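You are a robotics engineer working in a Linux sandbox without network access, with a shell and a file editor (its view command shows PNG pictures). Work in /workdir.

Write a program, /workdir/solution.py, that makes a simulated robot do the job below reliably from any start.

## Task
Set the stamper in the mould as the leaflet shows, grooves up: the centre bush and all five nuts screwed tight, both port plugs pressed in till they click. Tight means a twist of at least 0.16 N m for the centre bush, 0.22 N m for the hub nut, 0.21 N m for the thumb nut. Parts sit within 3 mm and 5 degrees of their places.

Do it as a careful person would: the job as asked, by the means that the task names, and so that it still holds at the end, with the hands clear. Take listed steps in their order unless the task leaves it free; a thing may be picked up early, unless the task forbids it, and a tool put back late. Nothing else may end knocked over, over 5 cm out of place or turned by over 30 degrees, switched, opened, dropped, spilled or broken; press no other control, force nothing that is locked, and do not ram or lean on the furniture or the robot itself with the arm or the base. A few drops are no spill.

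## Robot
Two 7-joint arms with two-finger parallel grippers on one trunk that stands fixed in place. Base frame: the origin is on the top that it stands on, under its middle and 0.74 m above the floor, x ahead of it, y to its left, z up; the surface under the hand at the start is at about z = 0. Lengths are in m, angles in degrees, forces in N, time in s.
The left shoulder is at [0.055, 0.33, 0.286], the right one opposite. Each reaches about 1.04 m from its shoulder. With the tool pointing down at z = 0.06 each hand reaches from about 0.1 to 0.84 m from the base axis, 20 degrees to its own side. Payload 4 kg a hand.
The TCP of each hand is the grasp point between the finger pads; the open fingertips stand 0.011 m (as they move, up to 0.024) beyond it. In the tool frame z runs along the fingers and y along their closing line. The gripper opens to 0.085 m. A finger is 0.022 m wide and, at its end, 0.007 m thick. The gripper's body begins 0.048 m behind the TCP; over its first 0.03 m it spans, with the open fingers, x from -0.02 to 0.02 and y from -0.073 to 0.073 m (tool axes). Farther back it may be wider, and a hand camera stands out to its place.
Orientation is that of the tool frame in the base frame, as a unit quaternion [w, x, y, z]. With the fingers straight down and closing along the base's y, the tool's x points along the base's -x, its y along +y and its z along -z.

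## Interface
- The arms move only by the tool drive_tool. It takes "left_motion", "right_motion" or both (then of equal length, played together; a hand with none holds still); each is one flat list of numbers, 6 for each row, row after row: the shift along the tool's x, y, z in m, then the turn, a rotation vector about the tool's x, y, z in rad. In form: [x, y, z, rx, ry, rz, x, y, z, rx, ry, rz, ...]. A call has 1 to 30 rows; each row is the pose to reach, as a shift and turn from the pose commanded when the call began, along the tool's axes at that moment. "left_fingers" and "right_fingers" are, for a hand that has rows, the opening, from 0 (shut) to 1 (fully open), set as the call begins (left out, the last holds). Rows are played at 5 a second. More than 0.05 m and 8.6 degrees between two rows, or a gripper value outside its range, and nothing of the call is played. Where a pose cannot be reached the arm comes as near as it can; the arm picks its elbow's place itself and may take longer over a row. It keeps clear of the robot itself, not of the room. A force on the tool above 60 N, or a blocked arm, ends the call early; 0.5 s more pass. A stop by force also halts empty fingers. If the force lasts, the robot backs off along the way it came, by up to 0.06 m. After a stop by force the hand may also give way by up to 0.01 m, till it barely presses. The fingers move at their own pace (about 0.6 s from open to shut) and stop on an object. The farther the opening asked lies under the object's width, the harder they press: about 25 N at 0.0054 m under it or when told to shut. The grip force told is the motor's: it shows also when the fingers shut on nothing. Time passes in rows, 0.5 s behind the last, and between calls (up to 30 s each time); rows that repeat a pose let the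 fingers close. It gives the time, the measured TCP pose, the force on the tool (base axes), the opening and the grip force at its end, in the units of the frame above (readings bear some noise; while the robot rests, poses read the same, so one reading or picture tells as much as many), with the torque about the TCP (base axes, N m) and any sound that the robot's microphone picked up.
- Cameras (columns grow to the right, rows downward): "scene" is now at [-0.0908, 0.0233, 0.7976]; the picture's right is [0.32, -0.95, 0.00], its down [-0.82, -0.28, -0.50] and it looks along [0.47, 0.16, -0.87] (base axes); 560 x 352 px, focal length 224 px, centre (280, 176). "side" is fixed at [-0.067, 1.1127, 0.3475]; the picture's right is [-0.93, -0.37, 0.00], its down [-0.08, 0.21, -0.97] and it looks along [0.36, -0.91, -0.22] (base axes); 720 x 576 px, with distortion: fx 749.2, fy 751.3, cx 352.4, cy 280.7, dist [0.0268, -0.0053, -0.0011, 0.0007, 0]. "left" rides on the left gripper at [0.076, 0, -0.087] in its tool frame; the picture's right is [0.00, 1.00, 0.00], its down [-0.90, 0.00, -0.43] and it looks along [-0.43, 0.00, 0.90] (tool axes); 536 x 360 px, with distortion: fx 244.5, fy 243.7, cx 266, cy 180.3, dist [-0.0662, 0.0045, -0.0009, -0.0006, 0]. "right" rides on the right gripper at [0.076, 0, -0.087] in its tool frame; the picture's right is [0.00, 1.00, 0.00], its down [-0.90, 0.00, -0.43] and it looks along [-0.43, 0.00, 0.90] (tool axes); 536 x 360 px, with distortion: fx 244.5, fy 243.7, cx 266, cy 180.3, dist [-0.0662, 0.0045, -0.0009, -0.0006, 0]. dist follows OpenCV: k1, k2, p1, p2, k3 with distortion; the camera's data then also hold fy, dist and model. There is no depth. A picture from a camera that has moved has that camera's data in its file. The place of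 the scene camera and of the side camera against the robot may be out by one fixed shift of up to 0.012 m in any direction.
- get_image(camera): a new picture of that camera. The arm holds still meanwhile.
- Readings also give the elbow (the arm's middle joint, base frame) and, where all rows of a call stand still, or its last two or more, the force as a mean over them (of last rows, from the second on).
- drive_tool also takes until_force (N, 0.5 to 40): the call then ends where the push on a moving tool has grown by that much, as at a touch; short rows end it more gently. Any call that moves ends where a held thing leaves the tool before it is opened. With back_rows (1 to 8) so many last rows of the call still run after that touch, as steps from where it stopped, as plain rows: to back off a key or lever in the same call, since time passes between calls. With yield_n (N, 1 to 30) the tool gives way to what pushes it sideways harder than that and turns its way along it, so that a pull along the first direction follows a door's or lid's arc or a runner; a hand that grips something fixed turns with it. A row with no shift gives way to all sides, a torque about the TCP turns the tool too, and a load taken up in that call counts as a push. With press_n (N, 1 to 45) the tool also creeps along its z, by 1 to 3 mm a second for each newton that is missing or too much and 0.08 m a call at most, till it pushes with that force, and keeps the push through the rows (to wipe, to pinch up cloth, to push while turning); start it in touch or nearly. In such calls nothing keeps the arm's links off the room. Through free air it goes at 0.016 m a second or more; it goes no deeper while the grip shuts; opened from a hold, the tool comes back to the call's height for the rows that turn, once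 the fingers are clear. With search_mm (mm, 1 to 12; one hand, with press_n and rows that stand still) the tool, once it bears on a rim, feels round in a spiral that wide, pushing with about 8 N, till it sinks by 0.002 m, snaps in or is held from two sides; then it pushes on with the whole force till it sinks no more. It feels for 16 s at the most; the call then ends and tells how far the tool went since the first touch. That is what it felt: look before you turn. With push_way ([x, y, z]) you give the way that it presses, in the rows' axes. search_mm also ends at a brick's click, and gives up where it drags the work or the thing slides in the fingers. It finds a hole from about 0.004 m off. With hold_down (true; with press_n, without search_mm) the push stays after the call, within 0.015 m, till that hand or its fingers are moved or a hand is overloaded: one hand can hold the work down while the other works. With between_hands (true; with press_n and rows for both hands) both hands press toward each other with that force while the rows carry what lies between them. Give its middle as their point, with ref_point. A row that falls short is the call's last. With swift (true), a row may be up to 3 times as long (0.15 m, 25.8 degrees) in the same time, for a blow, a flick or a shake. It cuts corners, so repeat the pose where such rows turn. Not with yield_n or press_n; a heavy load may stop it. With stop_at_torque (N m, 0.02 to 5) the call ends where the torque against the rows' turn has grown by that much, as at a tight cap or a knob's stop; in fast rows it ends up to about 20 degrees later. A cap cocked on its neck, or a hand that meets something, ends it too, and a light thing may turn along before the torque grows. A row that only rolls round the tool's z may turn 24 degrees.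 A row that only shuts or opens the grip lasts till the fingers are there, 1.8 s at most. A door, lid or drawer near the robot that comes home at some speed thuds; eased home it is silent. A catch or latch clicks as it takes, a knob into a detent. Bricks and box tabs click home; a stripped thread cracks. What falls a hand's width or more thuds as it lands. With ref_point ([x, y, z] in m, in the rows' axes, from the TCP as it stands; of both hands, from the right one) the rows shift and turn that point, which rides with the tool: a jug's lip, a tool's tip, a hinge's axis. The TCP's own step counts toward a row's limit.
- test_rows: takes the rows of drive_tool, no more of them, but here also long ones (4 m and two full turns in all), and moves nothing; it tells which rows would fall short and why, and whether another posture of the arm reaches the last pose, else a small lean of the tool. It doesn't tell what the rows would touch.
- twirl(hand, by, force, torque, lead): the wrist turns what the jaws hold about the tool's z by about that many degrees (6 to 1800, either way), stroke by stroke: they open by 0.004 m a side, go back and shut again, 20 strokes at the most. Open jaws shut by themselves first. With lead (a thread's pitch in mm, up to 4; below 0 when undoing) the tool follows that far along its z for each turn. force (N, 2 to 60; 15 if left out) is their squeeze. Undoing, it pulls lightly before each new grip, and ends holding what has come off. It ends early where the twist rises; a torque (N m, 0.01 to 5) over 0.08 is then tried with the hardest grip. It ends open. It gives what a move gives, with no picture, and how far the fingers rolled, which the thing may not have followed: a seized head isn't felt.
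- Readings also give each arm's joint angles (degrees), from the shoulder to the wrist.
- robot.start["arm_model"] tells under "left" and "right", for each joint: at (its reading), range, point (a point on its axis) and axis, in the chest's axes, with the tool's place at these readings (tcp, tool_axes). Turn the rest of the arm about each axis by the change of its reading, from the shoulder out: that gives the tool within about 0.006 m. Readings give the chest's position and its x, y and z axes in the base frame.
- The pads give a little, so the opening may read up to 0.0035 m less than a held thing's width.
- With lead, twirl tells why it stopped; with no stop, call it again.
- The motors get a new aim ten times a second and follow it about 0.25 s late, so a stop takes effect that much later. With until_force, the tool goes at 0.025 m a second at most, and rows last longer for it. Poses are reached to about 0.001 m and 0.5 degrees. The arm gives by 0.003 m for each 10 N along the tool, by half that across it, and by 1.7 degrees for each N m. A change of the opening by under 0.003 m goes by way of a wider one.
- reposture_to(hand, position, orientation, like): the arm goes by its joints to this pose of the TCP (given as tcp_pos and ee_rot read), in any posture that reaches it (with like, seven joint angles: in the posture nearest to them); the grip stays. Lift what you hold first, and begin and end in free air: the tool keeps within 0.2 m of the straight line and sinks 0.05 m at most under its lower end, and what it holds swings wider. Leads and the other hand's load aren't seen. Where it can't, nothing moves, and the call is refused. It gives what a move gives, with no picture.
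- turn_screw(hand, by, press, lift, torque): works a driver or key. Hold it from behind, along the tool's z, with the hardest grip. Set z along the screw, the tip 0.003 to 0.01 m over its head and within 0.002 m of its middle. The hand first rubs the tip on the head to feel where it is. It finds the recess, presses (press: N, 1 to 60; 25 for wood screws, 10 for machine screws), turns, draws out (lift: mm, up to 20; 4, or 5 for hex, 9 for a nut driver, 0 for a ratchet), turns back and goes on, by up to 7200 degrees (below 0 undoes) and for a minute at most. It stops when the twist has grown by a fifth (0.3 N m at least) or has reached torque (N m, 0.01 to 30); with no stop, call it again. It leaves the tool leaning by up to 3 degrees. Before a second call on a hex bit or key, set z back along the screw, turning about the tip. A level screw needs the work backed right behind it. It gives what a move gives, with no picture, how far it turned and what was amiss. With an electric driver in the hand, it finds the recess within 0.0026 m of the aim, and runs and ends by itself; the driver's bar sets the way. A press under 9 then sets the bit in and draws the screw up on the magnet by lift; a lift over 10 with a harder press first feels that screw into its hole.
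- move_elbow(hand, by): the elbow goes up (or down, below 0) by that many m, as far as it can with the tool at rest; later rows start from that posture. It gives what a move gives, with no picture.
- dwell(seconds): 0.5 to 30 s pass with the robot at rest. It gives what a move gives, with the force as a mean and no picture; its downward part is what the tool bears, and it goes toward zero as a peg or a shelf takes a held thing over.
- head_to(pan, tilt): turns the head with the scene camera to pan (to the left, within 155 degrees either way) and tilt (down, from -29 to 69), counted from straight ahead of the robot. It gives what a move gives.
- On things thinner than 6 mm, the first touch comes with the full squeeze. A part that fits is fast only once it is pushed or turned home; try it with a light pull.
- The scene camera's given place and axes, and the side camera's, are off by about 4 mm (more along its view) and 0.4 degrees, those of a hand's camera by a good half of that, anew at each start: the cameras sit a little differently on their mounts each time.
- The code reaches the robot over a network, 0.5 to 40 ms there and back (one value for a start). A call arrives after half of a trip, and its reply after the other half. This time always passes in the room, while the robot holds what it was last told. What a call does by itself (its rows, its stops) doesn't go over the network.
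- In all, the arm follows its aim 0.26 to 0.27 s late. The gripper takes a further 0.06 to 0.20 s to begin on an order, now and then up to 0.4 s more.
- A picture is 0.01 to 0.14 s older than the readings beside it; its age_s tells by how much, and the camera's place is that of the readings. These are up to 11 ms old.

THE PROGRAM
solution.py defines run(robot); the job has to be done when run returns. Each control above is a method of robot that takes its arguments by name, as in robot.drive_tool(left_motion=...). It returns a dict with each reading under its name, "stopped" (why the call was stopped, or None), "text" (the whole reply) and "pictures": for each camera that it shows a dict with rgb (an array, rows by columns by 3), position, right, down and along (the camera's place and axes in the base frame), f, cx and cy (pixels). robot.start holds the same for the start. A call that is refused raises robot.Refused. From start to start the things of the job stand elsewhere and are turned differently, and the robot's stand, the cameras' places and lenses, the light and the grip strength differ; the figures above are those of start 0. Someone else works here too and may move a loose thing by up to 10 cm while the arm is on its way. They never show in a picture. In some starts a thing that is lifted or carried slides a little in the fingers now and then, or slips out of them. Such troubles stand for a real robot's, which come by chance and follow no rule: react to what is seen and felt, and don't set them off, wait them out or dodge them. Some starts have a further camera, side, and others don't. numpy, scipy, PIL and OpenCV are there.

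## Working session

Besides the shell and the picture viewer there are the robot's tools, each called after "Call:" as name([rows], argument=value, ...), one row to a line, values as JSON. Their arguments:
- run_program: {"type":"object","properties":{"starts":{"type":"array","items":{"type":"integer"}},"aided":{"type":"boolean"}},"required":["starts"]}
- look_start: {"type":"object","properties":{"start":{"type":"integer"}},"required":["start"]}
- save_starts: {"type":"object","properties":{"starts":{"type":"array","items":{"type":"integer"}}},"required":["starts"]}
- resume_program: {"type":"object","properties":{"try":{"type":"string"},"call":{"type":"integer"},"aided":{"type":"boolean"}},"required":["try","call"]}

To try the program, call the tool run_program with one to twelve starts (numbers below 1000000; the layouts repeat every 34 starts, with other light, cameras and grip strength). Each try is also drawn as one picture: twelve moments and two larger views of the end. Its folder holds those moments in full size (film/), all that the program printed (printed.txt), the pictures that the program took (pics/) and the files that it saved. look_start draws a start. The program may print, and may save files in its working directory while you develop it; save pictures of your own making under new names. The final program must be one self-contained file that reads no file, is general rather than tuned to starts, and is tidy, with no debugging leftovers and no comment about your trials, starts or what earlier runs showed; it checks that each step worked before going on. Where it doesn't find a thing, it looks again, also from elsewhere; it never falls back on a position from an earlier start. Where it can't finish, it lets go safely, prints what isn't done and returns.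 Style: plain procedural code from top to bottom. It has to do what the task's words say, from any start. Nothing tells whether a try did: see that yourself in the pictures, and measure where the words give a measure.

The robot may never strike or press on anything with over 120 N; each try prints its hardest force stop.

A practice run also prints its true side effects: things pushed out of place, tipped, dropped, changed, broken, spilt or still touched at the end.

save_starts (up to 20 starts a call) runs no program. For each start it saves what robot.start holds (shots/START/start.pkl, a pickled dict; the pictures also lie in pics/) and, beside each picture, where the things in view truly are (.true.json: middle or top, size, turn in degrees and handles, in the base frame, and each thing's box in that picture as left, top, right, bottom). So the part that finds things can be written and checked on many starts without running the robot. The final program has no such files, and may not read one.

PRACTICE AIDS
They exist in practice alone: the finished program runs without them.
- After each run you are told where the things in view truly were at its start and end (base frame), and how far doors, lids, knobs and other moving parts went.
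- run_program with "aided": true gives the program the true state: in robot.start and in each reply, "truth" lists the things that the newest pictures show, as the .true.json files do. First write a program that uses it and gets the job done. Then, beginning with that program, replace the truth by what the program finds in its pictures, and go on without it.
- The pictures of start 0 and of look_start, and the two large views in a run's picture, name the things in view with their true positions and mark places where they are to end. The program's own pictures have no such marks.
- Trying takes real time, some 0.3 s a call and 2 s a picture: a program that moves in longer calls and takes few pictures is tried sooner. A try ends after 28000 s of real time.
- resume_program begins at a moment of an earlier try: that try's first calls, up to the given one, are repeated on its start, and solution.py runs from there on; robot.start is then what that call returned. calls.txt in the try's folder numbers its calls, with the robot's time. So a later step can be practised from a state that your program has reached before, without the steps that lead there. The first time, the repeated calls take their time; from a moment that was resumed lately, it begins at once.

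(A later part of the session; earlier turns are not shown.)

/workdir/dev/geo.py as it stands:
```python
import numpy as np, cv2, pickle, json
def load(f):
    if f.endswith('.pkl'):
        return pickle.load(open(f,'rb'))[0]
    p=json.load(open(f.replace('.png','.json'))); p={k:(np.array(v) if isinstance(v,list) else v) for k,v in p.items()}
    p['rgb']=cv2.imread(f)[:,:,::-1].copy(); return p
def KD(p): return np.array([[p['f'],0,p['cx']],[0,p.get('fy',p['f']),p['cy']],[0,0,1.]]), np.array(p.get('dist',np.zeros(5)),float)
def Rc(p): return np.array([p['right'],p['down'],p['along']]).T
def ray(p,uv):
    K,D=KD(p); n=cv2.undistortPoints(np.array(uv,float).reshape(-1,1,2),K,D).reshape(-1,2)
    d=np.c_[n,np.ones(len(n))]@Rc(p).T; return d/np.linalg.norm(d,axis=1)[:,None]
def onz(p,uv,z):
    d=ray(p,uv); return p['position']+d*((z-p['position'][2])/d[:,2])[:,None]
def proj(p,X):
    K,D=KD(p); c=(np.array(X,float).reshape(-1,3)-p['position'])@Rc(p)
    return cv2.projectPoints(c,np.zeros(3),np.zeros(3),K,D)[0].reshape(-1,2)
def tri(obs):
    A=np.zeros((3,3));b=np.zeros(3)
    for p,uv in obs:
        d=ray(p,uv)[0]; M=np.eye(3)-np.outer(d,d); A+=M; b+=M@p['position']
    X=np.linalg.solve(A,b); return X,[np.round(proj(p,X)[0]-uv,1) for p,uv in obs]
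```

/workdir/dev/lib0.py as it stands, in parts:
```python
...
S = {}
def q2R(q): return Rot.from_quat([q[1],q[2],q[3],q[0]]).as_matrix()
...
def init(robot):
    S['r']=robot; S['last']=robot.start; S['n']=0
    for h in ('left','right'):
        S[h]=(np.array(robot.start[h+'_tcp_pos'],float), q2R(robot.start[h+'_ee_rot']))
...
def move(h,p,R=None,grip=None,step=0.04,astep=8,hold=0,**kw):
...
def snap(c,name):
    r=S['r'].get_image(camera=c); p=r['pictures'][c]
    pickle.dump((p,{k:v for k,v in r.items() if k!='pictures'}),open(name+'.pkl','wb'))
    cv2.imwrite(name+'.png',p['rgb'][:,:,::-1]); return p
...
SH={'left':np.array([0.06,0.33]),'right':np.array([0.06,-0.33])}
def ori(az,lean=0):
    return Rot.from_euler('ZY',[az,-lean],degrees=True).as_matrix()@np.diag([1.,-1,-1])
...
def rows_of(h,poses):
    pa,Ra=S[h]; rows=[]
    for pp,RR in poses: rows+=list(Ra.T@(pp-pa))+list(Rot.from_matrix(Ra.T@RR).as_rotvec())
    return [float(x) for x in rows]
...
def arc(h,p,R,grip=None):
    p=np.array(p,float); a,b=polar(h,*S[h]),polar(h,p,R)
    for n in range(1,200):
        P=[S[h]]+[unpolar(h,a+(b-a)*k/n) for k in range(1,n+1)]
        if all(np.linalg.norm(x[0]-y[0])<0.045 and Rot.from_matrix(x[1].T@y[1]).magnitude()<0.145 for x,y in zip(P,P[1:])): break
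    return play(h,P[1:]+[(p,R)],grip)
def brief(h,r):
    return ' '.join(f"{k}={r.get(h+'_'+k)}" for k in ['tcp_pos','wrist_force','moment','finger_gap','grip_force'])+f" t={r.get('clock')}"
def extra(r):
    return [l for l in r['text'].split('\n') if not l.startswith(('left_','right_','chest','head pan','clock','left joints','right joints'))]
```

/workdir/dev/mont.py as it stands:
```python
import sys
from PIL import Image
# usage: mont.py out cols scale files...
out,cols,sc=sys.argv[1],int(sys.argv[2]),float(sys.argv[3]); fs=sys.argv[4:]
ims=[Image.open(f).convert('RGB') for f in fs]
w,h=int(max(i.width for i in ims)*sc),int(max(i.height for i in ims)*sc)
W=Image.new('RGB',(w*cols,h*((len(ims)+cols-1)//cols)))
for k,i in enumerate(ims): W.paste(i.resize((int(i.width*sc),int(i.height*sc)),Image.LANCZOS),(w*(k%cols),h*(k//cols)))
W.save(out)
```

```bash
cd /workdir; cat > /tmp/a.py <<'E'
import sys; sys.path.insert(0,'dev')
from geo import *
np.set_printoptions(precision=4,suppress=True)
d='runs/003_start1/'
b1,b2,b3=[load(d+f'b{i}.pkl') for i in (1,2,3)]
print('red',tri([(b1,(922-536,484-360)),(b2,(1483-1072,412-360)),(b3,(417,857-720))]))
print('blue',tri([(b1,(679-536,485-360)),(b2,(1187-1072,414-360)),(b3,(110,859-720))]))
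print('hole',tri([(b1,(800-536,523-360)),(b2,(1335-1072,466-360)),(b3,(264,920-720))]))
print('stud',tri([(b1,(709-536,432-360)),(b3,(128,821-720))]))
print('pill',onz(b2,[(1216-1072,541-360),(1456-1072,540-360)],0.03))
print('studfoot',onz(b1,[(724-536,449-360),(877-536,449-360)],0.03))
print('corners',onz(b1,[(659-536,421-360),(942-536,420-360)],0.03))
print('bolts',onz(b1,[(759-536,427-360),(842-536,427-360)],0.035))
print('platen',onz(b1,[(712-536,523-360),(888-536,523-360),(784-536,523-360),(816-536,523-360)],0.06))
print('disc',onz(b1,[(908-536,484-360),(936-536,484-360)],0.03))
E
python3 /tmp/a.py; d=runs/005_start19;  python3 dev/mont.py /tmp/m.png 4 0.7 $d/left[0-7].png; python3 dev/mont.py /tmp/m2.png 3 0.9 $d/sideleft.png $d/sideright.png $d/scene.png
```

```text
red (array([0.3102, 0.1609, 0.0273]), [array([-0.4,  0.8]), array([-0.4, -1.1]), array([1.2, 0.3])])
blue (array([ 0.3117, -0.1054,  0.0271]), [array([0.7, 0.7]), array([-0.1, -0.9]), array([-1. ,  0.2])])
hole (array([0.3554, 0.0278, 0.056 ]), [array([0.4, 0.5]), array([-0.1, -0.9]), array([-0.4,  0.3])])
stud (array([ 0.2741, -0.0543,  0.0758]), [array([0.1, 0. ]), array([-0.2, -0. ])])
pill [[ 0.4384 -0.1027  0.03  ]
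 [ 0.4381  0.1596  0.03  ]]
studfoot [[ 0.2727 -0.0553  0.03  ]
 [ 0.2723  0.1106  0.03  ]]
corners [[ 0.2394 -0.1294  0.03  ]
 [ 0.2376  0.1847  0.03  ]]
bolts [[ 0.251  -0.0165  0.035 ]
 [ 0.2508  0.0717  0.035 ]]
platen [[ 0.3552 -0.0565  0.06  ]
 [ 0.3549  0.1115  0.06  ]
 [ 0.3552  0.0123  0.06  ]
 [ 0.3552  0.0426  0.06  ]]
disc [[0.3102 0.1444 0.03  ]
 [0.3097 0.176  0.03  ]]
```

View /tmp/m.png

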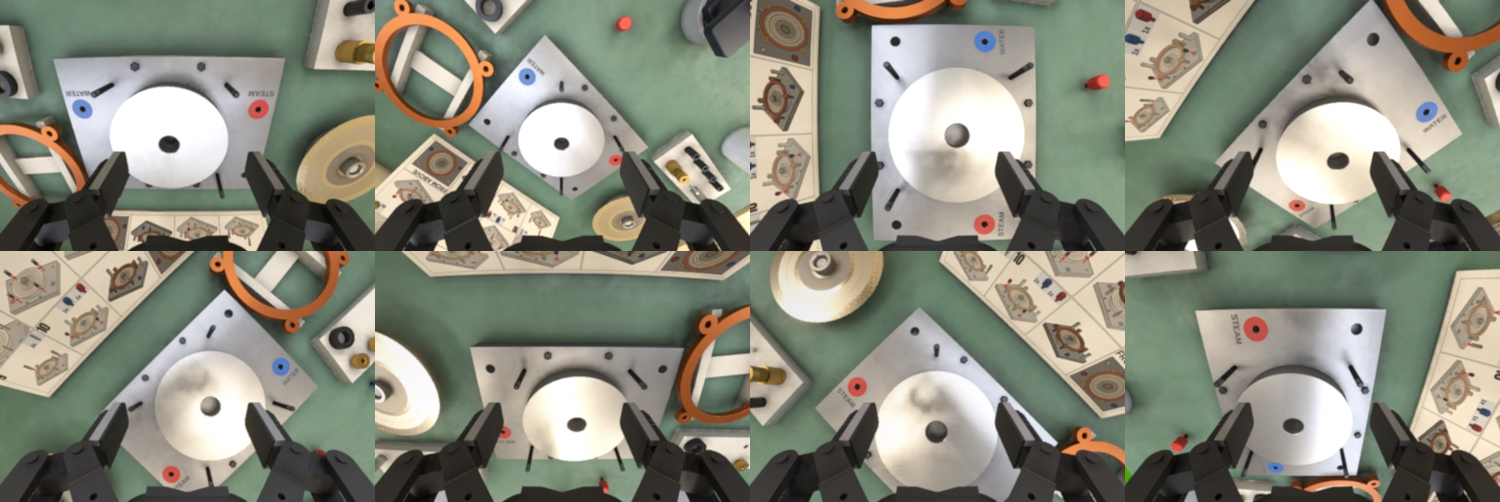

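View /tmp/m2.png

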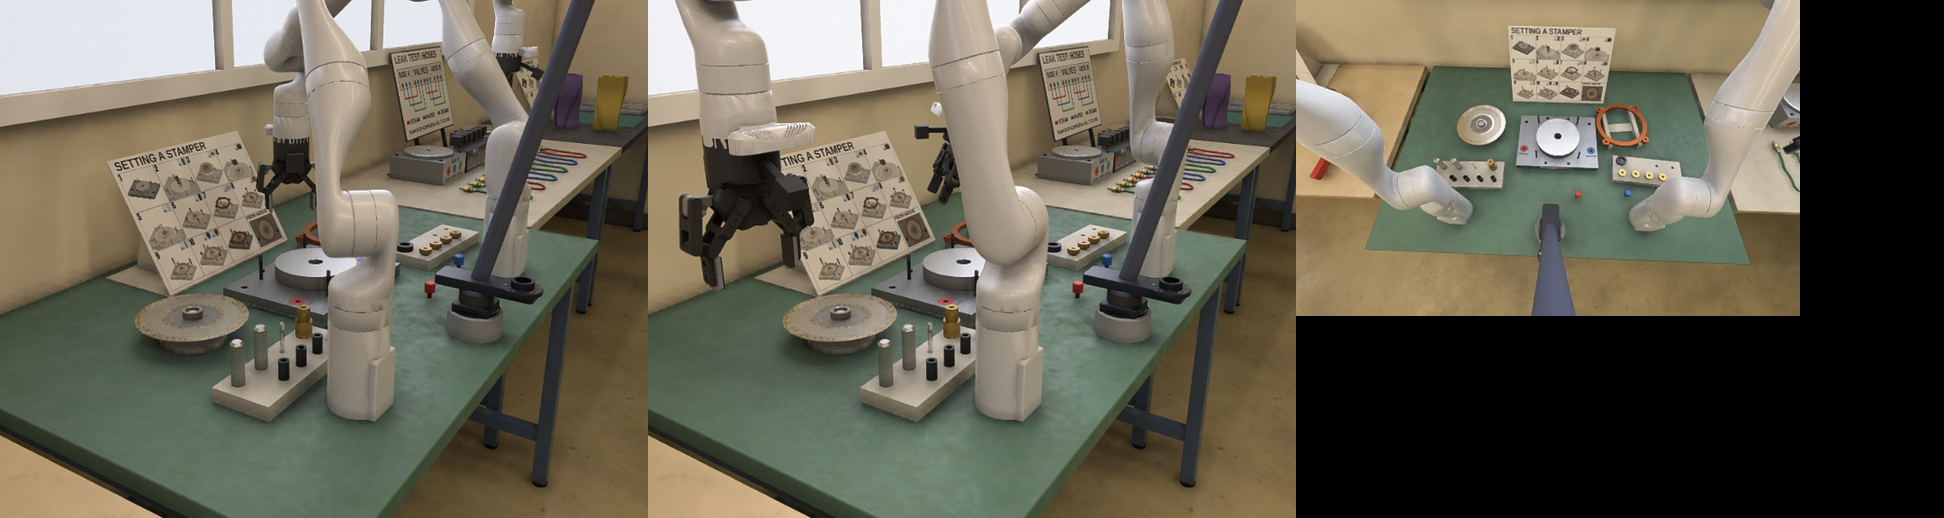

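```bash
cd /workdir; cat > dev/fit0.py <<'E'
import sys; sys.path.insert(0,'/workdir/dev')
from geo import *
from scipy.spatial.transform import Rotation as Rot
from scipy.optimize import least_squares
np.set_printoptions(precision=2,suppress=True,linewidth=200)
def pj(p,X,pos,R):
    c=(X-pos)@R; x,y=c[:,0]/c[:,2],c[:,1]/c[:,2]; k1,k2,p1,p2,k3=p.get('dist',np.zeros(5)); r=x*x+y*y; g=1+r*(k1+r*k2)
    return np.c_[p['f']*(x*g+2*p1*x*y+p2*(r+2*x*x))+p['cx'],p.get('fy',p['f'])*(y*g+p1*(r+2*y*y)+2*p2*x*y)+p['cy']]
def circ(c,r,n=24):
    a=np.arange(n)*2*np.pi/n; N=np.c_[np.cos(a),np.sin(a),0*a]
    return np.c_[np.array(c)+r*N,np.c_[-N[:,1],N[:,0],0*a]]
def line(a,b,n=10):
    a,b=np.array(a,float),np.array(b,float); t=(np.arange(n)+.5)/n
    return np.c_[a+(b-a)*t[:,None],np.tile((b-a)/np.linalg.norm(b-a),(n,1))]
MASK=np.ones((360,536),np.uint8); cv2.fillPoly(MASK,[np.array([(0,300),(45,265),(100,255),(160,203),(195,203),(197,270),(190,310),(345,310),(337,270),(339,203),(375,203),(440,255),(495,265),(536,300),(536,360),(0,360)])],0)
MASK[:4]=0;MASK[:,:4]=0;MASK[:,-4:]=0
def measure(p,E,pos,R,rng):
    if 'g' not in p: p['g']=cv2.GaussianBlur(p['rgb'].astype(np.float32),(0,0),0.7)
    uv=pj(p,E[:,:3],pos,R); t=pj(p,E[:,:3]+1e-4*E[:,3:6],pos,R)-uv; t/=np.linalg.norm(t,axis=1)[:,None]; n=np.c_[t[:,1],-t[:,0]]
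    s=np.arange(-rng-.5,rng+.51,.25); m=(uv[:,None]+n[:,None]*s[None,:,None]).astype(np.float32)
    v=cv2.remap(p['g'],m[...,0],m[...,1],cv2.INTER_CUBIC); g=np.linalg.norm(v[:,4:]-v[:,:-4],axis=2); s=s[2:-2]
    k=np.argmax(g,1); ok=(k>0)&(k<len(s)-1); k=np.clip(k,1,len(s)-2); i=np.arange(len(k))
    a,b,c=g[i,k-1],g[i,k],g[i,k+1]; off=s[k]+.25*.5*(a-c)/np.minimum(a-2*b+c,-1e-6)
    ok&=(b>8)&(MASK[np.clip(uv[:,1],0,359).astype(int),np.clip(uv[:,0],0,535).astype(int)]>0)
    return uv+n*off[:,None],n,ok
E
cat > dev/ba0.py <<'E'
from fit0 import *
names='x y yaw zt zp portx porty rdisc rport pilx pily rpil rhole rplat hx hy'.split()
def model(g):
    x,y,yaw,zt,zp,px,py,rd,rp,qx,qy,rq,rh,rpl,hx,hy=g/1000
    E=[circ((px,s*py,zt),rd) for s in(1,-1)]+[circ((px,s*py,zt),rp,10) for s in(1,-1)]+[circ((qx,s*qy,zt),rq,16) for s in(1,-1)]+[circ((0,0,zp),rh),circ((0,0,zp),rpl,40)]
    E+=[line((s*hx,-hy,zt),(s*hx,hy,zt),16) for s in(1,-1)]+[line((-hx,s*hy,zt),(hx,s*hy,zt),16) for s in(1,-1)]
    E=np.vstack(E); R=Rot.from_euler('z',yaw).as_matrix()
    return np.c_[E[:,:3]@R.T+[x,y,0],E[:,3:]@R.T]
d=sys.argv[1]
for h in('left','right'):
    P=[load(f'{d}/{h}{k}.pkl') for k in range(8)]
    g=np.array([float(sys.argv[2]),float(sys.argv[3]),float(sys.argv[4]),26,56,-45,135,16,4.5,85,133,7.5,15.5,85,120,160]+[0]*6+[0]*24,float)
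    def cam(g,k):
        p=P[k]; R=Rc(p); return p['position']+R@g[16:19]/1000+g[22+3*k:25+3*k]/1000,R@Rot.from_rotvec(g[19:22]/1000).as_matrix()
    for rng,free in[(10,[0,1,2]),(8,[0,1,2]),(5,[0,1,2,*range(16,22)]),(3,range(22)),(2,range(22)),(1.5,range(22)),(1.5,range(22,46))]:
        free=list(free); E=model(g[:16]); M=[measure(p,E,*cam(g,k),rng) for k,p in enumerate(P)]
        def res(v):
            gg=g.copy(); gg[free]=v; E=model(gg[:16])
            return np.concatenate([((pj(p,E[:,:3],*cam(gg,k))-m[0])*m[1]).sum(1)[m[2]] for k,(p,m) in enumerate(zip(P,M))])
        o=least_squares(res,g[free],loss='cauchy',f_scale=rng/5); g[free]=o.x
        if rng<2: print(rng,len(o.fun),np.median(abs(o.fun)).round(3))
    print(h,' '.join(f'{a}={b:.2f}' for a,b in zip(names,g)),g[16:22]); print(g[22:].reshape(-1,3).T)
E
cd dev; python3 ba0.py ../runs/005_start1 355 28 4; python3 - <<'E'
from geo import *
p=load('../runs/005_start19/left2.pkl'); print(onz(p,[((957-750)/.7,135/.7)],0.056),onz(p,[((985-750)/.7,41/.7),((984-750)/.7,224/.7)],0.026))
E
```

```text
1.5 1265 0.127
1.5 1265 0.116
left x=359.57 y=29.84 yaw=1.52 zt=27.77 zp=57.89 portx=-45.11 porty=135.34 rdisc=16.01 rport=4.77 pilx=85.23 pily=135.31 rpil=7.49 rhole=15.73 rplat=86.28 hx=120.08 hy=160.24 [-2.07  2.94 -4.58 -0.46 -2.76 -1.98]
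[[-0.15  0.05  0.07 -0.03 -0.06 -0.07  0.02  0.06]
 [ 0.11  0.02 -0.21  0.05  0.02  0.12 -0.15  0.03]
 [ 0.23 -0.03 -0.21 -0.12  0.02 -0.09  0.08  0.14]]
1.5 1319 0.123
1.5 1319 0.1
right x=359.27 y=29.57 yaw=1.81 zt=27.75 zp=57.78 portx=-45.14 porty=135.29 rdisc=15.98 rport=4.73 pilx=85.17 pily=135.19 rpil=7.55 rhole=15.67 rplat=86.19 hx=119.98 hy=160.11 [ 2.32  2.76 -4.11 -6.32 -1.35  1.78]
[[ 0.01 -0.04  0.17  0.12 -0.04 -0.1   0.07 -0.09]
 [ 0.   -0.09 -0.06  0.02  0.12  0.15 -0.   -0.  ]
 [-0.06  0.16  0.26 -0.03 -0.12  0.    0.   -0.07]]
[[ 0.3591216  -0.02158893  0.056     ]] [[ 0.31360484 -0.157256    0.026     ]
 [ 0.31441069  0.11376968  0.026     ]]
```

```bash
cd /workdir/dev; python3 ba0.py ../runs/005_start19 359 -21.6 -3
```

```text
1.5 1225 0.198
1.5 1225 0.173
left x=359.36 y=-20.08 yaw=2.07 zt=27.80 zp=57.68 portx=-44.92 porty=134.89 rdisc=15.70 rport=4.28 pilx=84.87 pily=134.81 rpil=7.08 rhole=15.29 rplat=86.16 hx=119.89 hy=159.88 [-0.4   0.43  0.09 -0.92  1.11 -2.11]
[[ 0.04  0.18 -0.14  0.05  0.01 -0.15  0.26 -0.58]
 [ 0.03  0.05  0.01 -0.17  0.1   0.2  -0.2  -0.08]
 [ 0.08  0.21 -0.17 -0.06  0.26 -0.36  0.5  -0.37]]
1.5 1265 0.156
1.5 1264 0.139
right x=359.40 y=-20.31 yaw=-1.44 zt=27.54 zp=57.57 portx=-45.09 porty=135.17 rdisc=15.94 rport=4.74 pilx=85.03 pily=135.13 rpil=7.51 rhole=15.56 rplat=86.19 hx=119.89 hy=159.97 [-2.34  1.07  1.43  0.24 -0.98  0.  ]
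[[ 0.01 -0.   -0.12  0.19 -0.1   0.05 -0.21  0.03]
 [ 0.11 -0.06 -0.11 -0.08 -0.07  0.32  0.06 -0.11]
 [-0.01 -0.06 -0.28  0.25 -0.33 -0.08 -0.18  0.27]]
```

```bash
cd /workdir; cat dev/lib0.py > solution.py; cat >> solution.py <<'E'
def view(h,t,az,lean,dist,name):
    R=ori(az,lean); look=ori(az,lean-30)[:,2]
    p=np.array(t)-look*dist-R@np.array([0.076,0,-0.087])
    arc(h,[p[0],p[1],0.22],R); r=move(h,p,R); print(brief(h,r),extra(r)); snap(h,name); snap('side','s'+name); move(h,[p[0],p[1],0.22],R)
def run(robot):
    init(robot)
    arc('left',[0.2,0.66,0.3],ori(170))
    view('right',[0.414,-0.421,0.017],-10,70,0.15,'c0')
    view('right',[0.433,-0.243,0.03],20,50,0.2,'c1')
    view('right',[0.359+0.084,0.03-0.084,0.06],35,80,0.16,'c2')
    view('right',[0.236,0.283,0.06],90,80,0.16,'c3')
    view('right',[0.421,0.343,0.05],70,80,0.16,'c4')
    view('right',[0.249,0.423,0.07],110,80,0.17,'c5')
    arc('right',[0.2,-0.66,0.3],ori(-170))
    view('left',[0.2,-0.2,0.035],-90,80,0.16,'c6')
    view('left',[0.433,-0.16,0.035],-70,80,0.17,'c7')
E
```

```text
(no output)
```

Call:
run_program(starts=[1], aided=true)

```text
start 1: the program ran to its end; ended at 55 s after 44 calls; force stops 0; side effects: none; picture: runs/006_start1/film.png
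truly, at the start (base frame, m): guide pillar middle [0.259, 0.482, 0.053], turned 81.0 degrees; guide pillar middle [0.249, 0.423, 0.053], turned 81.0 degrees; nickel stamper middle [0.421, 0.343, 0.051], turned 87.0 degrees; centre pin middle [0.239, 0.364, 0.042], turned 81.0 degrees; clamp ring middle [0.433, -0.243, 0.031], turned -90.0 degrees; spacer sleeve middle [0.201, 0.441, 0.042], turned 81.0 degrees; spacer sleeve middle [0.193, 0.391, 0.042], turned 81.0 degrees; spacer sleeve middle [0.185, 0.342, 0.042], turned 81.0 degrees; spacer sleeve middle [0.177, 0.293, 0.042], turned 81.0 degrees; centre bush middle [0.236, 0.283, 0.053], turned -11.0 degrees; hub nut middle [0.233, -0.234, 0.033], turned 85.0 degrees; thumb nut middle [0.186, -0.18, 0.034], turned 85.0 degrees; thumb nut middle [0.181, -0.23, 0.034], turned 85.0 degrees; thumb nut middle [0.177, -0.279, 0.034], turned 85.0 degrees; thumb nut middle [0.173, -0.329, 0.034], turned 85.0 degrees; red port plug middle [0.414, -0.421, 0.017], turned -57.0 degrees
truly, at the end (base frame, m): guide pillar middle [0.259, 0.482, 0.053], turned 81.0 degrees; guide pillar middle [0.249, 0.423, 0.053], turned 81.0 degrees; nickel stamper middle [0.421, 0.343, 0.051], turned 87.0 degrees; centre pin middle [0.239, 0.364, 0.042], turned 81.0 degrees; clamp ring middle [0.433, -0.243, 0.031], turned -90.0 degrees; spacer sleeve middle [0.201, 0.441, 0.042], turned 81.0 degrees; spacer sleeve middle [0.193, 0.391, 0.042], turned 81.0 degrees; spacer sleeve middle [0.185, 0.342, 0.042], turned 81.0 degrees; spacer sleeve middle [0.177, 0.293, 0.042], turned 81.0 degrees; centre bush middle [0.236, 0.283, 0.053], turned -11.0 degrees; hub nut middle [0.233, -0.234, 0.033], turned 85.0 degrees; thumb nut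 middle [0.186, -0.18, 0.034], turned 85.0 degrees; thumb nut middle [0.181, -0.23, 0.034], turned 85.0 degrees; thumb nut middle [0.177, -0.279, 0.034], turned 85.0 degrees; thumb nut middle [0.173, -0.329, 0.034], turned 85.0 degrees; red port plug middle [0.414, -0.421, 0.017], turned -57.0 degrees
tcp_pos=[0.3704, -0.2181, 0.2554] wrist_force=[-0.1, -0.1, -0.5] moment=[0.02, 0.01, 0.02] finger_gap=0.0852 grip_force=0.1 t=9.2 ['right hand out of reach, approached as far as the arm can: row 1 (row 1: joint 4 at its end (1 is at the shoulder); short by 0.034 m and 0.0 degrees)']
tcp_pos=[0.2627, -0.1077, 0.3274] wrist_force=[0.4, -0.5, -0.2] moment=[0.02, -0.02, -0.02] finger_gap=0.0852 grip_force=0.1 t=13.7 []
tcp_pos=[0.13, 0.0097, 0.3585] wrist_force=[-0.1, 0.3, 0.3] moment=[0.01, 0.03, 0.01] finger_gap=0.0852 grip_force=0.0 t=18.0 ['right hand out of reach, approached as far as the arm can: row 3 (row 3: joint 4 at its end (1 is at the shoulder); short by 0.022 m and 0.0 degrees)']
tcp_pos=[-0.1, 0.1037, 0.5511] wrist_force=[0.7, 0.7, -0.4] moment=[0.01, 0.0, 0.0] finger_gap=0.0852 grip_force=0.1 t=22.0 ["right hand out of reach, approached as far as the arm can: row 1 (row 1: the arm would meet the robot's body; short by 0.038 m and 0.0 degrees)"]
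tcp_pos=[-0.0352, 0.2532, 0.4751] wrist_force=[-0.5, 0.5, 0.1] moment=[-0.01, -0.01, -0.05] finger_gap=0.0852 grip_force=0.1 t=26.6 []
tcp_pos=[-0.1652, 0.2236, 0.5463] wrist_force=[-0.9, -0.4, 0.4] moment=[-0.02, -0.02, -0.02] finger_gap=0.0852 grip_force=0.0 t=31.1 []
tcp_pos=[0.4299, -0.0451, 0.2257] wrist_force=[0.6, -0.1, -0.1] moment=[-0.02, 0.01, -0.05] finger_gap=0.0855 grip_force=0.0 t=47.9 ['left hand out of reach, approached as far as the arm can: row 1 (row 1: joint 4, 6 at its end (1 is at the shoulder); short by 0.03 m and 0.0 degrees)']
tcp_pos=[0.5784, 0.1151, 0.2372] wrist_force=[-0.2, 0.0, -0.2] moment=[-0.02, 0.02, -0.03] finger_gap=0.0855 grip_force=0.0 t=53.1 []
```

```bash
cd /workdir; d=$(ls -d runs/* | tail -1); python3 - $d <<'E'
import sys,cv2,numpy as np
d=sys.argv[1]
I=[cv2.resize(cv2.imread(f'{d}/c{k}.png')[70:230,186:346][::-1,::-1],None,fx=2.8,fy=2.8,interpolation=cv2.INTER_CUBIC) for k in (0,2,3,4,5,6,7)]
I.append(cv2.resize(cv2.imread(f'{d}/sc4.png')[100:550,0:450],(448,448)))
cv2.imwrite('/tmp/m.png',np.vstack([np.hstack(I[:4]),np.hstack(I[4:])]))
E
```

```text
(no output)
```

View /tmp/m.png

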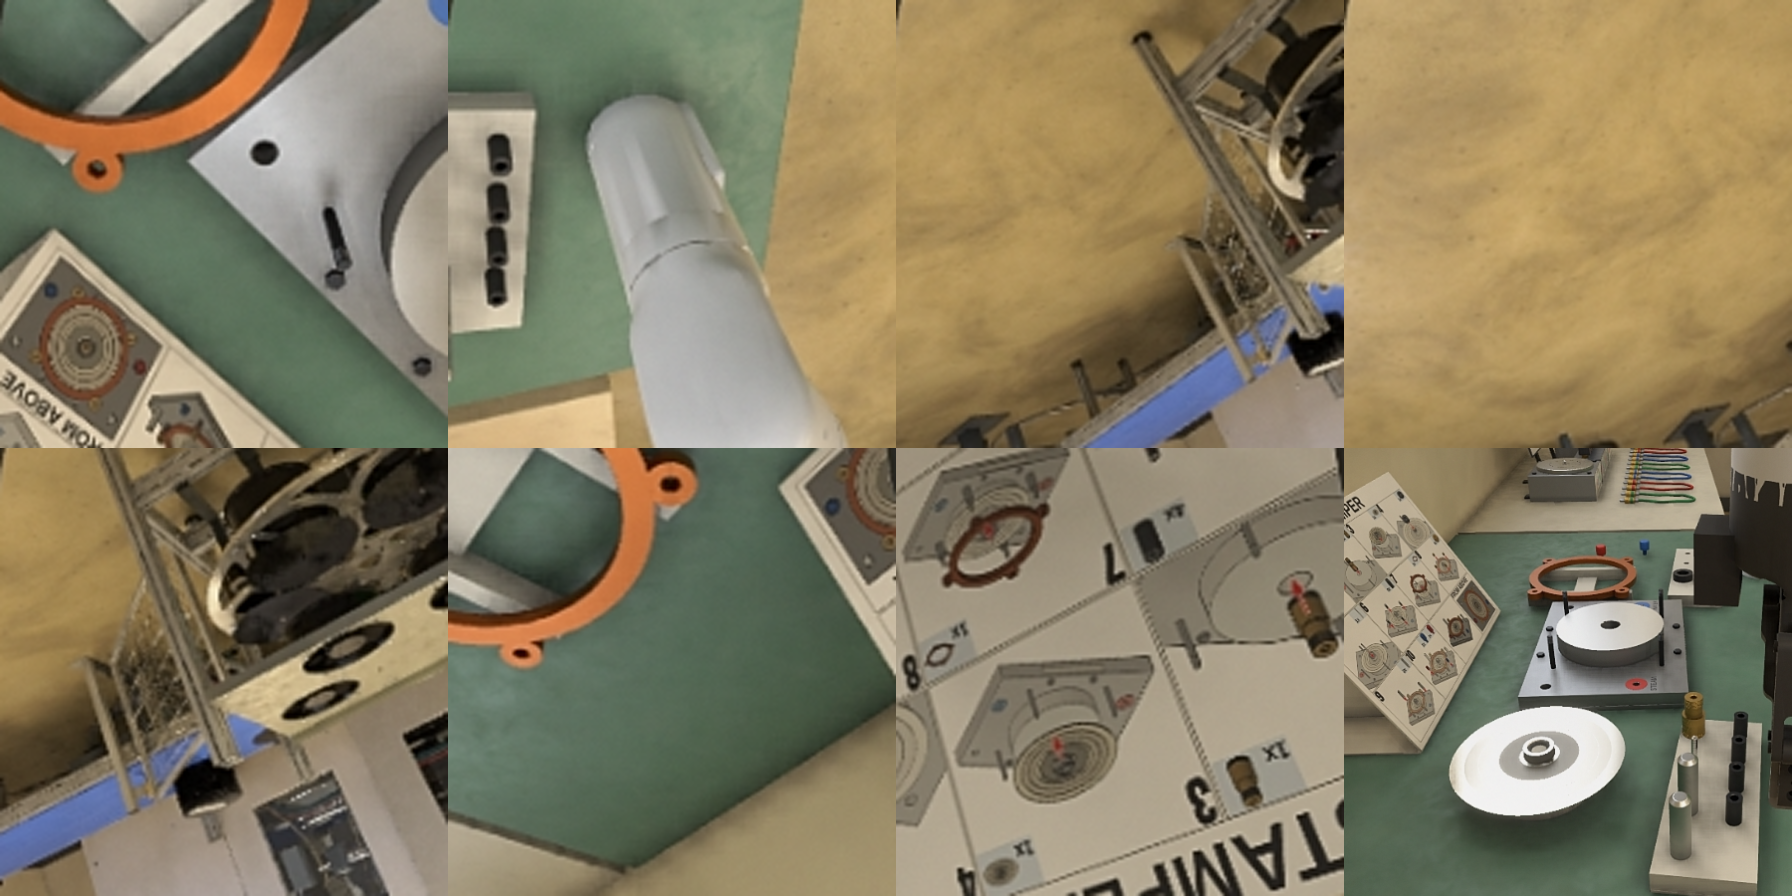

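```bash
cd /workdir; cat >> dev/lib0.py <<'E'
MOUNT=np.array([[0,-0.9033,-0.429],[1,0,0],[0,-0.429,0.9033]]); CAM=np.array([0.076,0,-0.087])
LOG=open('log.txt','w')
def log(*a): print(*a,file=LOG,flush=True)
def play(h,poses,grip=None,**kw):
    while poses:
        part,poses=poses[:30],poses[30:]
        a={h+'_motion':rows_of(h,part)}
        if grip is not None: a[h+'_fingers']=float(grip/0.085)
        r=S['r'].drive_tool(**a,**kw); S['last']=r; S[h]=part[-1]
        if extra(r): log('   !',extra(r))
        if r['stopped'] or extra(r) or 'press_n' in kw:
            resync(h,r); break
    return r
def resync(h,r):
    R=q2R(r[h+'_ee_rot']); f=R.T@np.array(r[h+'_wrist_force']); f*=np.linalg.norm(f)>3
    if Rot.from_matrix(R.T@S[h][1]).magnitude()<0.012: R=S[h][1]
    S[h]=(np.array(r[h+'_tcp_pos'])-R@(f*[.00015,.00015,.0003]),R)
def move(h,p,R=None,grip=None,step=0.04,astep=8,hold=0,**kw):
    p=np.array(p,float); p0,R0=S[h]
    if R is None: R=R0
    rv=Rot.from_matrix(R0.T@R).as_rotvec()
    n=max(1,int(np.ceil(max(np.linalg.norm(p-p0)/step,np.degrees(np.linalg.norm(rv))/astep))))
    return play(h,[(p0+(p-p0)*k/n,R0@Rot.from_rotvec(rv*k/n).as_matrix()) for k in range(1,n+1)]+[(p,R)]*hold,grip,**kw)
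def look(h,name):
    p=snap(h,name); R=Rot.from_matrix(np.array([p['right'],p['down'],p['along']]).T@MOUNT.T).as_matrix()
    return p['position']-R@CAM,R
def exact(h,p,R,name):
    S[h]=look(h,name); return move(h,p,R,hold=1)
def truth(*names):
    r=S['r'].get_image(camera='scene')
    return [(t['name'],t['centre'],t['yaw'],t['tilt']) for t in r['truth'] if t['name'] in names]
def fing(h,g): return move(h,S[h][0],grip=g,hold=1)
def dz(h,d,**kw): return move(h,S[h][0]+[0,0,d],**kw)
def aim(h,p,psi=0,lean=0):
    d=np.array(p[:2])-SH[h]; return ori(np.degrees(np.arctan2(d[1],d[0]))+psi,lean)
E
cat dev/lib0.py > solution.py; cat >> solution.py <<'E'
def run(robot):
    init(robot); h='right'; M=np.array([0.3594,0.0297,0])
    arc('left',[0.35,0.66,0.3],ori(100))
    p=np.array([0.236,0.283,0]); R=aim(h,p,-60)
    arc(h,p+[0,0,0.14],R,grip=0.05); exact(h,p+[0,0,0.11],R,'a0'); exact(h,p+[0,0,0.078],R,'a1')
    r=fing(h,0); log('grip',brief(h,r),truth('centre bush')); look(h,'a2')
    r=dz(h,0.1); log('lift',brief(h,r),truth('centre bush'))
    R=aim(h,M); arc(h,M+[0,0,0.18],R); move(h,M+[0,0,0.125]); r=exact(h,M+[0,0,0.12],R,'a3'); log(look(h,'a4')[0],brief(h,r),truth('centre bush'))
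    Rl=ori(-60,55); arc('left',[0.31,0.125,0.2],Rl); move('left',[0.31,0.125,0.07],Rl); look('left','l0')
    r=dz(h,-0.045,step=0.003,until_force=5); log('down',brief(h,r),truth('centre bush')); look('left','l1')
    r=fing(h,0.04); log('open',brief(h,r),truth('centre bush'))
    for k in range(3):
        t=time.time(); r=robot.twirl(hand=h,by=360,force=15,torque=0.25,lead=1.5); log('twirl',time.time()-t,brief(h,r),r[h+'_joint angles'],{k:v for k,v in r.items() if not k.startswith(('left','right_','chest','head','truth','text'))},truth('centre bush'))
    look('left','l2'); look(h,'a5'); snap('side','s0')
E
```

```text
(no output)
```

Call:
run_program(starts=[1], aided=true)

```text
start 1: the program ran to its end; ended at 34 s after 34 calls; force stops 0; side effects: none; picture: runs/007_start1/film.png
truly, at the start (base frame, m): guide pillar middle [0.259, 0.482, 0.053], turned 81.0 degrees; guide pillar middle [0.249, 0.423, 0.053], turned 81.0 degrees; nickel stamper middle [0.421, 0.343, 0.051], turned 87.0 degrees; centre pin middle [0.239, 0.364, 0.042], turned 81.0 degrees; clamp ring middle [0.433, -0.243, 0.031], turned -90.0 degrees; spacer sleeve middle [0.201, 0.441, 0.042], turned 81.0 degrees; spacer sleeve middle [0.193, 0.391, 0.042], turned 81.0 degrees; spacer sleeve middle [0.185, 0.342, 0.042], turned 81.0 degrees; spacer sleeve middle [0.177, 0.293, 0.042], turned 81.0 degrees; centre bush middle [0.236, 0.283, 0.053], turned -11.0 degrees; hub nut middle [0.233, -0.234, 0.033], turned 85.0 degrees; thumb nut middle [0.186, -0.18, 0.034], turned 85.0 degrees; thumb nut middle [0.181, -0.23, 0.034], turned 85.0 degrees; thumb nut middle [0.177, -0.279, 0.034], turned 85.0 degrees; thumb nut middle [0.173, -0.329, 0.034], turned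 85.0 degrees; red port plug middle [0.414, -0.421, 0.017], turned -57.0 degrees
truly, at the end (base frame, m): guide pillar middle [0.259, 0.482, 0.053], turned 81.0 degrees; guide pillar middle [0.249, 0.423, 0.053], turned 81.0 degrees; nickel stamper middle [0.421, 0.343, 0.051], turned 87.0 degrees; centre pin middle [0.239, 0.364, 0.042], turned 81.0 degrees; clamp ring middle [0.433, -0.243, 0.031], turned -90.0 degrees; spacer sleeve middle [0.201, 0.441, 0.042], turned 81.0 degrees; spacer sleeve middle [0.193, 0.391, 0.042], turned 81.0 degrees; spacer sleeve middle [0.185, 0.342, 0.042], turned 81.0 degrees; spacer sleeve middle [0.177, 0.293, 0.042], turned 81.0 degrees; centre bush middle [0.359, 0.03, 0.06], turned 21.0 degrees; hub nut middle [0.233, -0.234, 0.033], turned 85.0 degrees; thumb nut middle [0.186, -0.18, 0.034], turned 85.0 degrees; thumb nut middle [0.181, -0.23, 0.034], turned 85.0 degrees; thumb nut middle [0.177, -0.279, 0.034], turned 85.0 degrees; thumb nut middle [0.173, -0.329, 0.034], turned 85.0 degrees; red port plug middle [0.414, -0.421, 0.017], turned -57.0 degrees
```

```bash
cd /workdir; d=$(ls -d runs/* | tail -1); cat $d/log.txt; python3 dev/mont.py /tmp/m.png 3 1 $d/a[124].png $d/l?.png
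```

```text
grip tcp_pos=[0.2358, 0.2825, 0.0805] wrist_force=[0.4, -0.6, -0.2] moment=[0.02, -0.02, -0.04] finger_gap=0.0211 grip_force=35.2 t=11.2 [('centre bush', [0.236, 0.283, 0.053], -10.0, 0)]
lift tcp_pos=[0.236, 0.2818, 0.1789] wrist_force=[0.4, -0.5, -2.9] moment=[-0.03, 0.0, -0.02] finger_gap=0.0211 grip_force=35.0 t=12.4 [('centre bush', [0.236, 0.282, 0.151], -10.0, 0)]
[0.35845415 0.02888117 0.11981828] tcp_pos=[0.3585, 0.0299, 0.1198] wrist_force=[0.0, 0.3, -1.3] moment=[0.01, -0.01, -0.01] finger_gap=0.0211 grip_force=35.2 t=16.4 [('centre bush', [0.359, 0.03, 0.092], 27.0, 0)]
   ! ['left hand out of reach, approached as far as the arm can: row 21 (row 21: joint 4 at its end (1 is at the shoulder); short by 0.042 m and 7.0 degrees)']
   ! ['left hand out of reach, approached as far as the arm can: row 1 (row 1: joint 4 at its end (1 is at the shoulder); short by 0.035 m and 4.0 degrees)']
   ! ["stopped in row 5 (right hand): the force on the tool changed by as much as was asked; the commanded pose now lies on the row's line, as far along as the tool got"]
down tcp_pos=[0.3559, 0.0286, 0.113] wrist_force=[-0.1, 0.1, -2.9] moment=[0.01, 0.02, 0.0] finger_gap=0.0211 grip_force=35.0 t=26.3 [('centre bush', [0.356, 0.029, 0.085], 28.0, 1)]
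open tcp_pos=[0.3561, 0.0286, 0.113] wrist_force=[-0.3, -0.2, 0.5] moment=[-0.02, -0.01, -0.01] finger_gap=0.0399 grip_force=0.1 t=27.5 [('centre bush', [0.359, 0.03, 0.06], 21.0, 0)]
twirl 2.399418354034424 tcp_pos=[0.3561, 0.0286, 0.113] wrist_force=[0.7, -0.2, -0.4] moment=[-0.01, -0.04, 0.02] finger_gap=0.0001 grip_force=27.7 t=29.8 [65.8, 34.9, 23.5, 99.6, -17.6, 49.1, 16.1] {'stopped': 'the jaws are shut, and hold nothing', 'clock': 29.8, 'fingers rolled': 0.0, 'strokes': 0, 'pictures': {}} [('centre bush', [0.359, 0.03, 0.06], 21.0, 0)]
twirl 1.6868846416473389 tcp_pos=[0.3561, 0.0286, 0.113] wrist_force=[0.1, -0.4, 0.7] moment=[-0.01, 0.05, 0.03] finger_gap=0.0001 grip_force=28.8 t=31.9 [65.8, 34.9, 23.5, 99.6, -17.6, 49.1, 16.1] {'stopped': 'the jaws are shut, and hold nothing', 'clock': 31.9, 'fingers rolled': 0.0, 'strokes': 0, 'pictures': {}} [('centre bush', [0.359, 0.03, 0.06], 21.0, 0)]
twirl 2.4369003772735596 tcp_pos=[0.3561, 0.0286, 0.113] wrist_force=[-0.3, 0.5, -0.4] moment=[-0.02, -0.01, -0.02] finger_gap=0.0001 grip_force=28.4 t=33.9 [65.8, 34.9, 23.5, 99.6, -17.6, 49.1, 16.1] {'stopped': 'the jaws are shut, and hold nothing', 'clock': 33.9, 'fingers rolled': 0.0, 'strokes': 0, 'pictures': {}} [('centre bush', [0.359, 0.03, 0.06], 21.0, 0)]
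```

View /tmp/m.png

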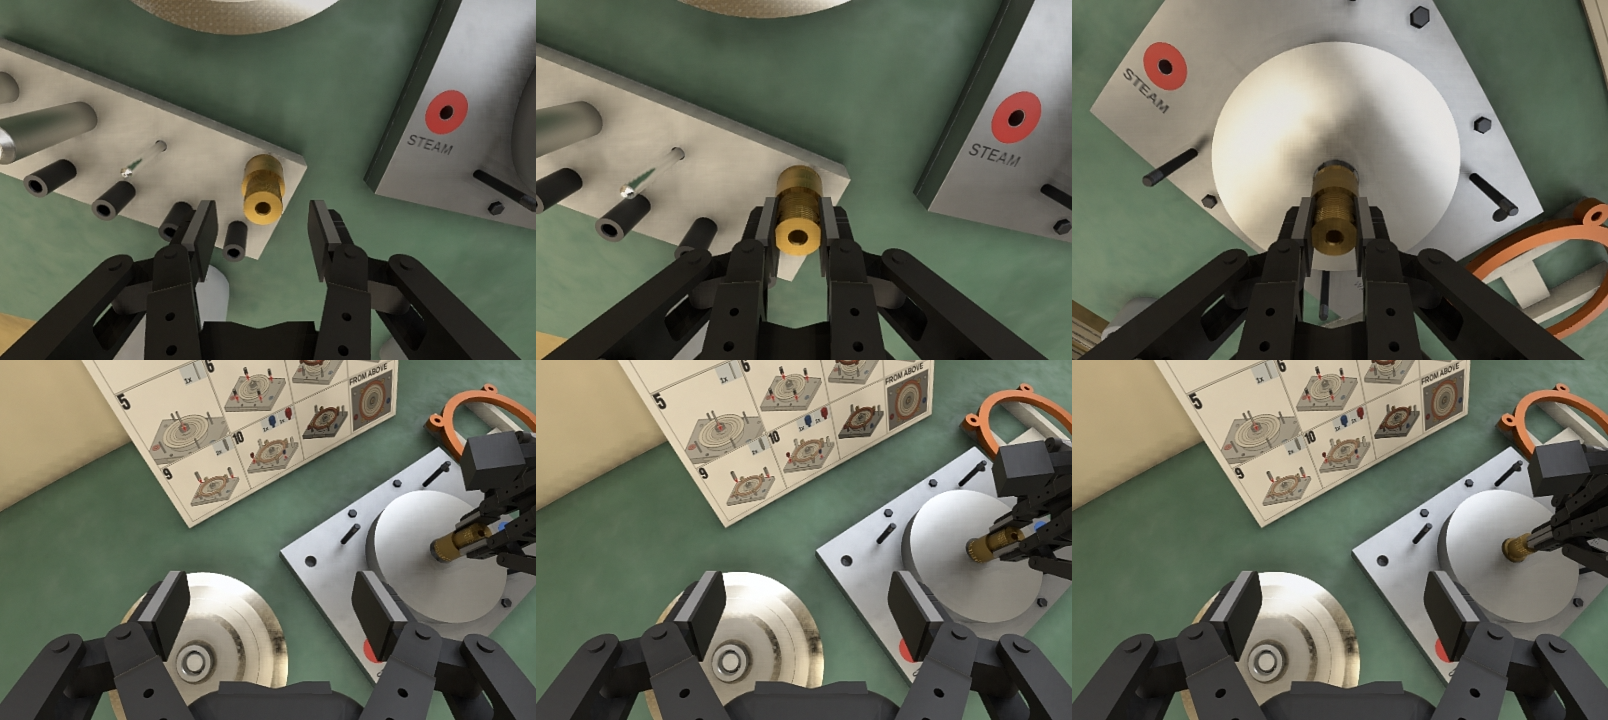

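```bash
cd /workdir; cat dev/lib0.py > solution.py; cat >> solution.py <<'E'
def run(robot):
    init(robot); M=np.array([0.3594,0.0297,0.15]); D=[]
    arc('left',[0.35,0.66,0.3],ori(100))
    for h in ['right']:
        R=aim(h,M); arc(h,M+[0,0,0.05],R)
        seq=[(0,0,0),(0,0,0),(0,0,-3),(0,0,-6),(0,0,-12),(0,0,-20),(1,0,-20),(2,0,-20),(3,0,-20),(5,0,-20),(10,0,-20),(9,0,-20),(8,0,-20),(5,0,-20),(0,0,-20),(0,1,-20),(0,2,-20),(0,5,-20),(0,10,-20),(0,9,-20),(0,8,-20),(0,5,-20),(0,0,-20),(0,0,-18),(0,0,-15),(0,0,0),(0,0,30),(0,0,0),(0,0,-20)]
        for k,s in enumerate(seq):
            p=M+np.array(s)/1000; r=move(h,p,R,hold=1,**({'until_force':5} if k==len(seq)-1 else {})); q,Q=look(h,'x')
            log(s,np.round((q-p)*1000,1),np.round(Rot.from_matrix(Q@R.T).as_rotvec(degrees=True),2),np.round((r[h+'_tcp_pos']-q)*1000,1),r[h+'_joint angles'])
E
```

```text
(no output)
```

Call:
run_program(starts=[1], aided=true)

```text
start 1: the program ran to its end; ended at 35 s after 60 calls; force stops 0; side effects: none; picture: runs/008_start1/film.png
truly, at the start (base frame, m): guide pillar middle [0.259, 0.482, 0.053], turned 81.0 degrees; guide pillar middle [0.249, 0.423, 0.053], turned 81.0 degrees; nickel stamper middle [0.421, 0.343, 0.051], turned 87.0 degrees; centre pin middle [0.239, 0.364, 0.042], turned 81.0 degrees; clamp ring middle [0.433, -0.243, 0.031], turned -90.0 degrees; spacer sleeve middle [0.201, 0.441, 0.042], turned 81.0 degrees; spacer sleeve middle [0.193, 0.391, 0.042], turned 81.0 degrees; spacer sleeve middle [0.185, 0.342, 0.042], turned 81.0 degrees; spacer sleeve middle [0.177, 0.293, 0.042], turned 81.0 degrees; centre bush middle [0.236, 0.283, 0.053], turned -11.0 degrees; hub nut middle [0.233, -0.234, 0.033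], turned 85.0 degrees; thumb nut middle [0.186, -0.18, 0.034], turned 85.0 degrees; thumb nut middle [0.181, -0.23, 0.034], turned 85.0 degrees; thumb nut middle [0.177, -0.279, 0.034], turned 85.0 degrees; thumb nut middle [0.173, -0.329, 0.034], turned 85.0 degrees; red port plug middle [0.414, -0.421, 0.017], turned -57.0 degrees
truly, at the end (base frame, m): guide pillar middle [0.259, 0.482, 0.053], turned 81.0 degrees; guide pillar middle [0.249, 0.423, 0.053], turned 81.0 degrees; nickel stamper middle [0.421, 0.343, 0.051], turned 87.0 degrees; centre pin middle [0.239, 0.364, 0.042], turned 81.0 degrees; clamp ring middle [0.433, -0.243, 0.031], turned -90.0 degrees; spacer sleeve middle [0.201, 0.441, 0.042], turned 81.0 degrees; spacer sleeve middle [0.193, 0.391, 0.042], turned 81.0 degrees; spacer sleeve middle [0.185, 0.342, 0.042], turned 81.0 degrees; spacer sleeve middle [0.177, 0.293, 0.042], turned 81.0 degrees; centre bush middle [0.236, 0.283, 0.053], turned -11.0 degrees; hub nut middle [0.233, -0.234, 0.033], turned 85.0 degrees; thumb nut middle [0.186, -0.18, 0.034], turned 85.0 degrees; thumb nut middle [0.181, -0.23, 0.034], turned 85.0 degrees; thumb nut middle [0.177, -0.279, 0.034], turned 85.0 degrees; thumb nut middle [0.173, -0.329, 0.034], turned 85.0 degrees; red port plug middle [0.414, -0.421, 0.017], turned -57.0 degrees
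```

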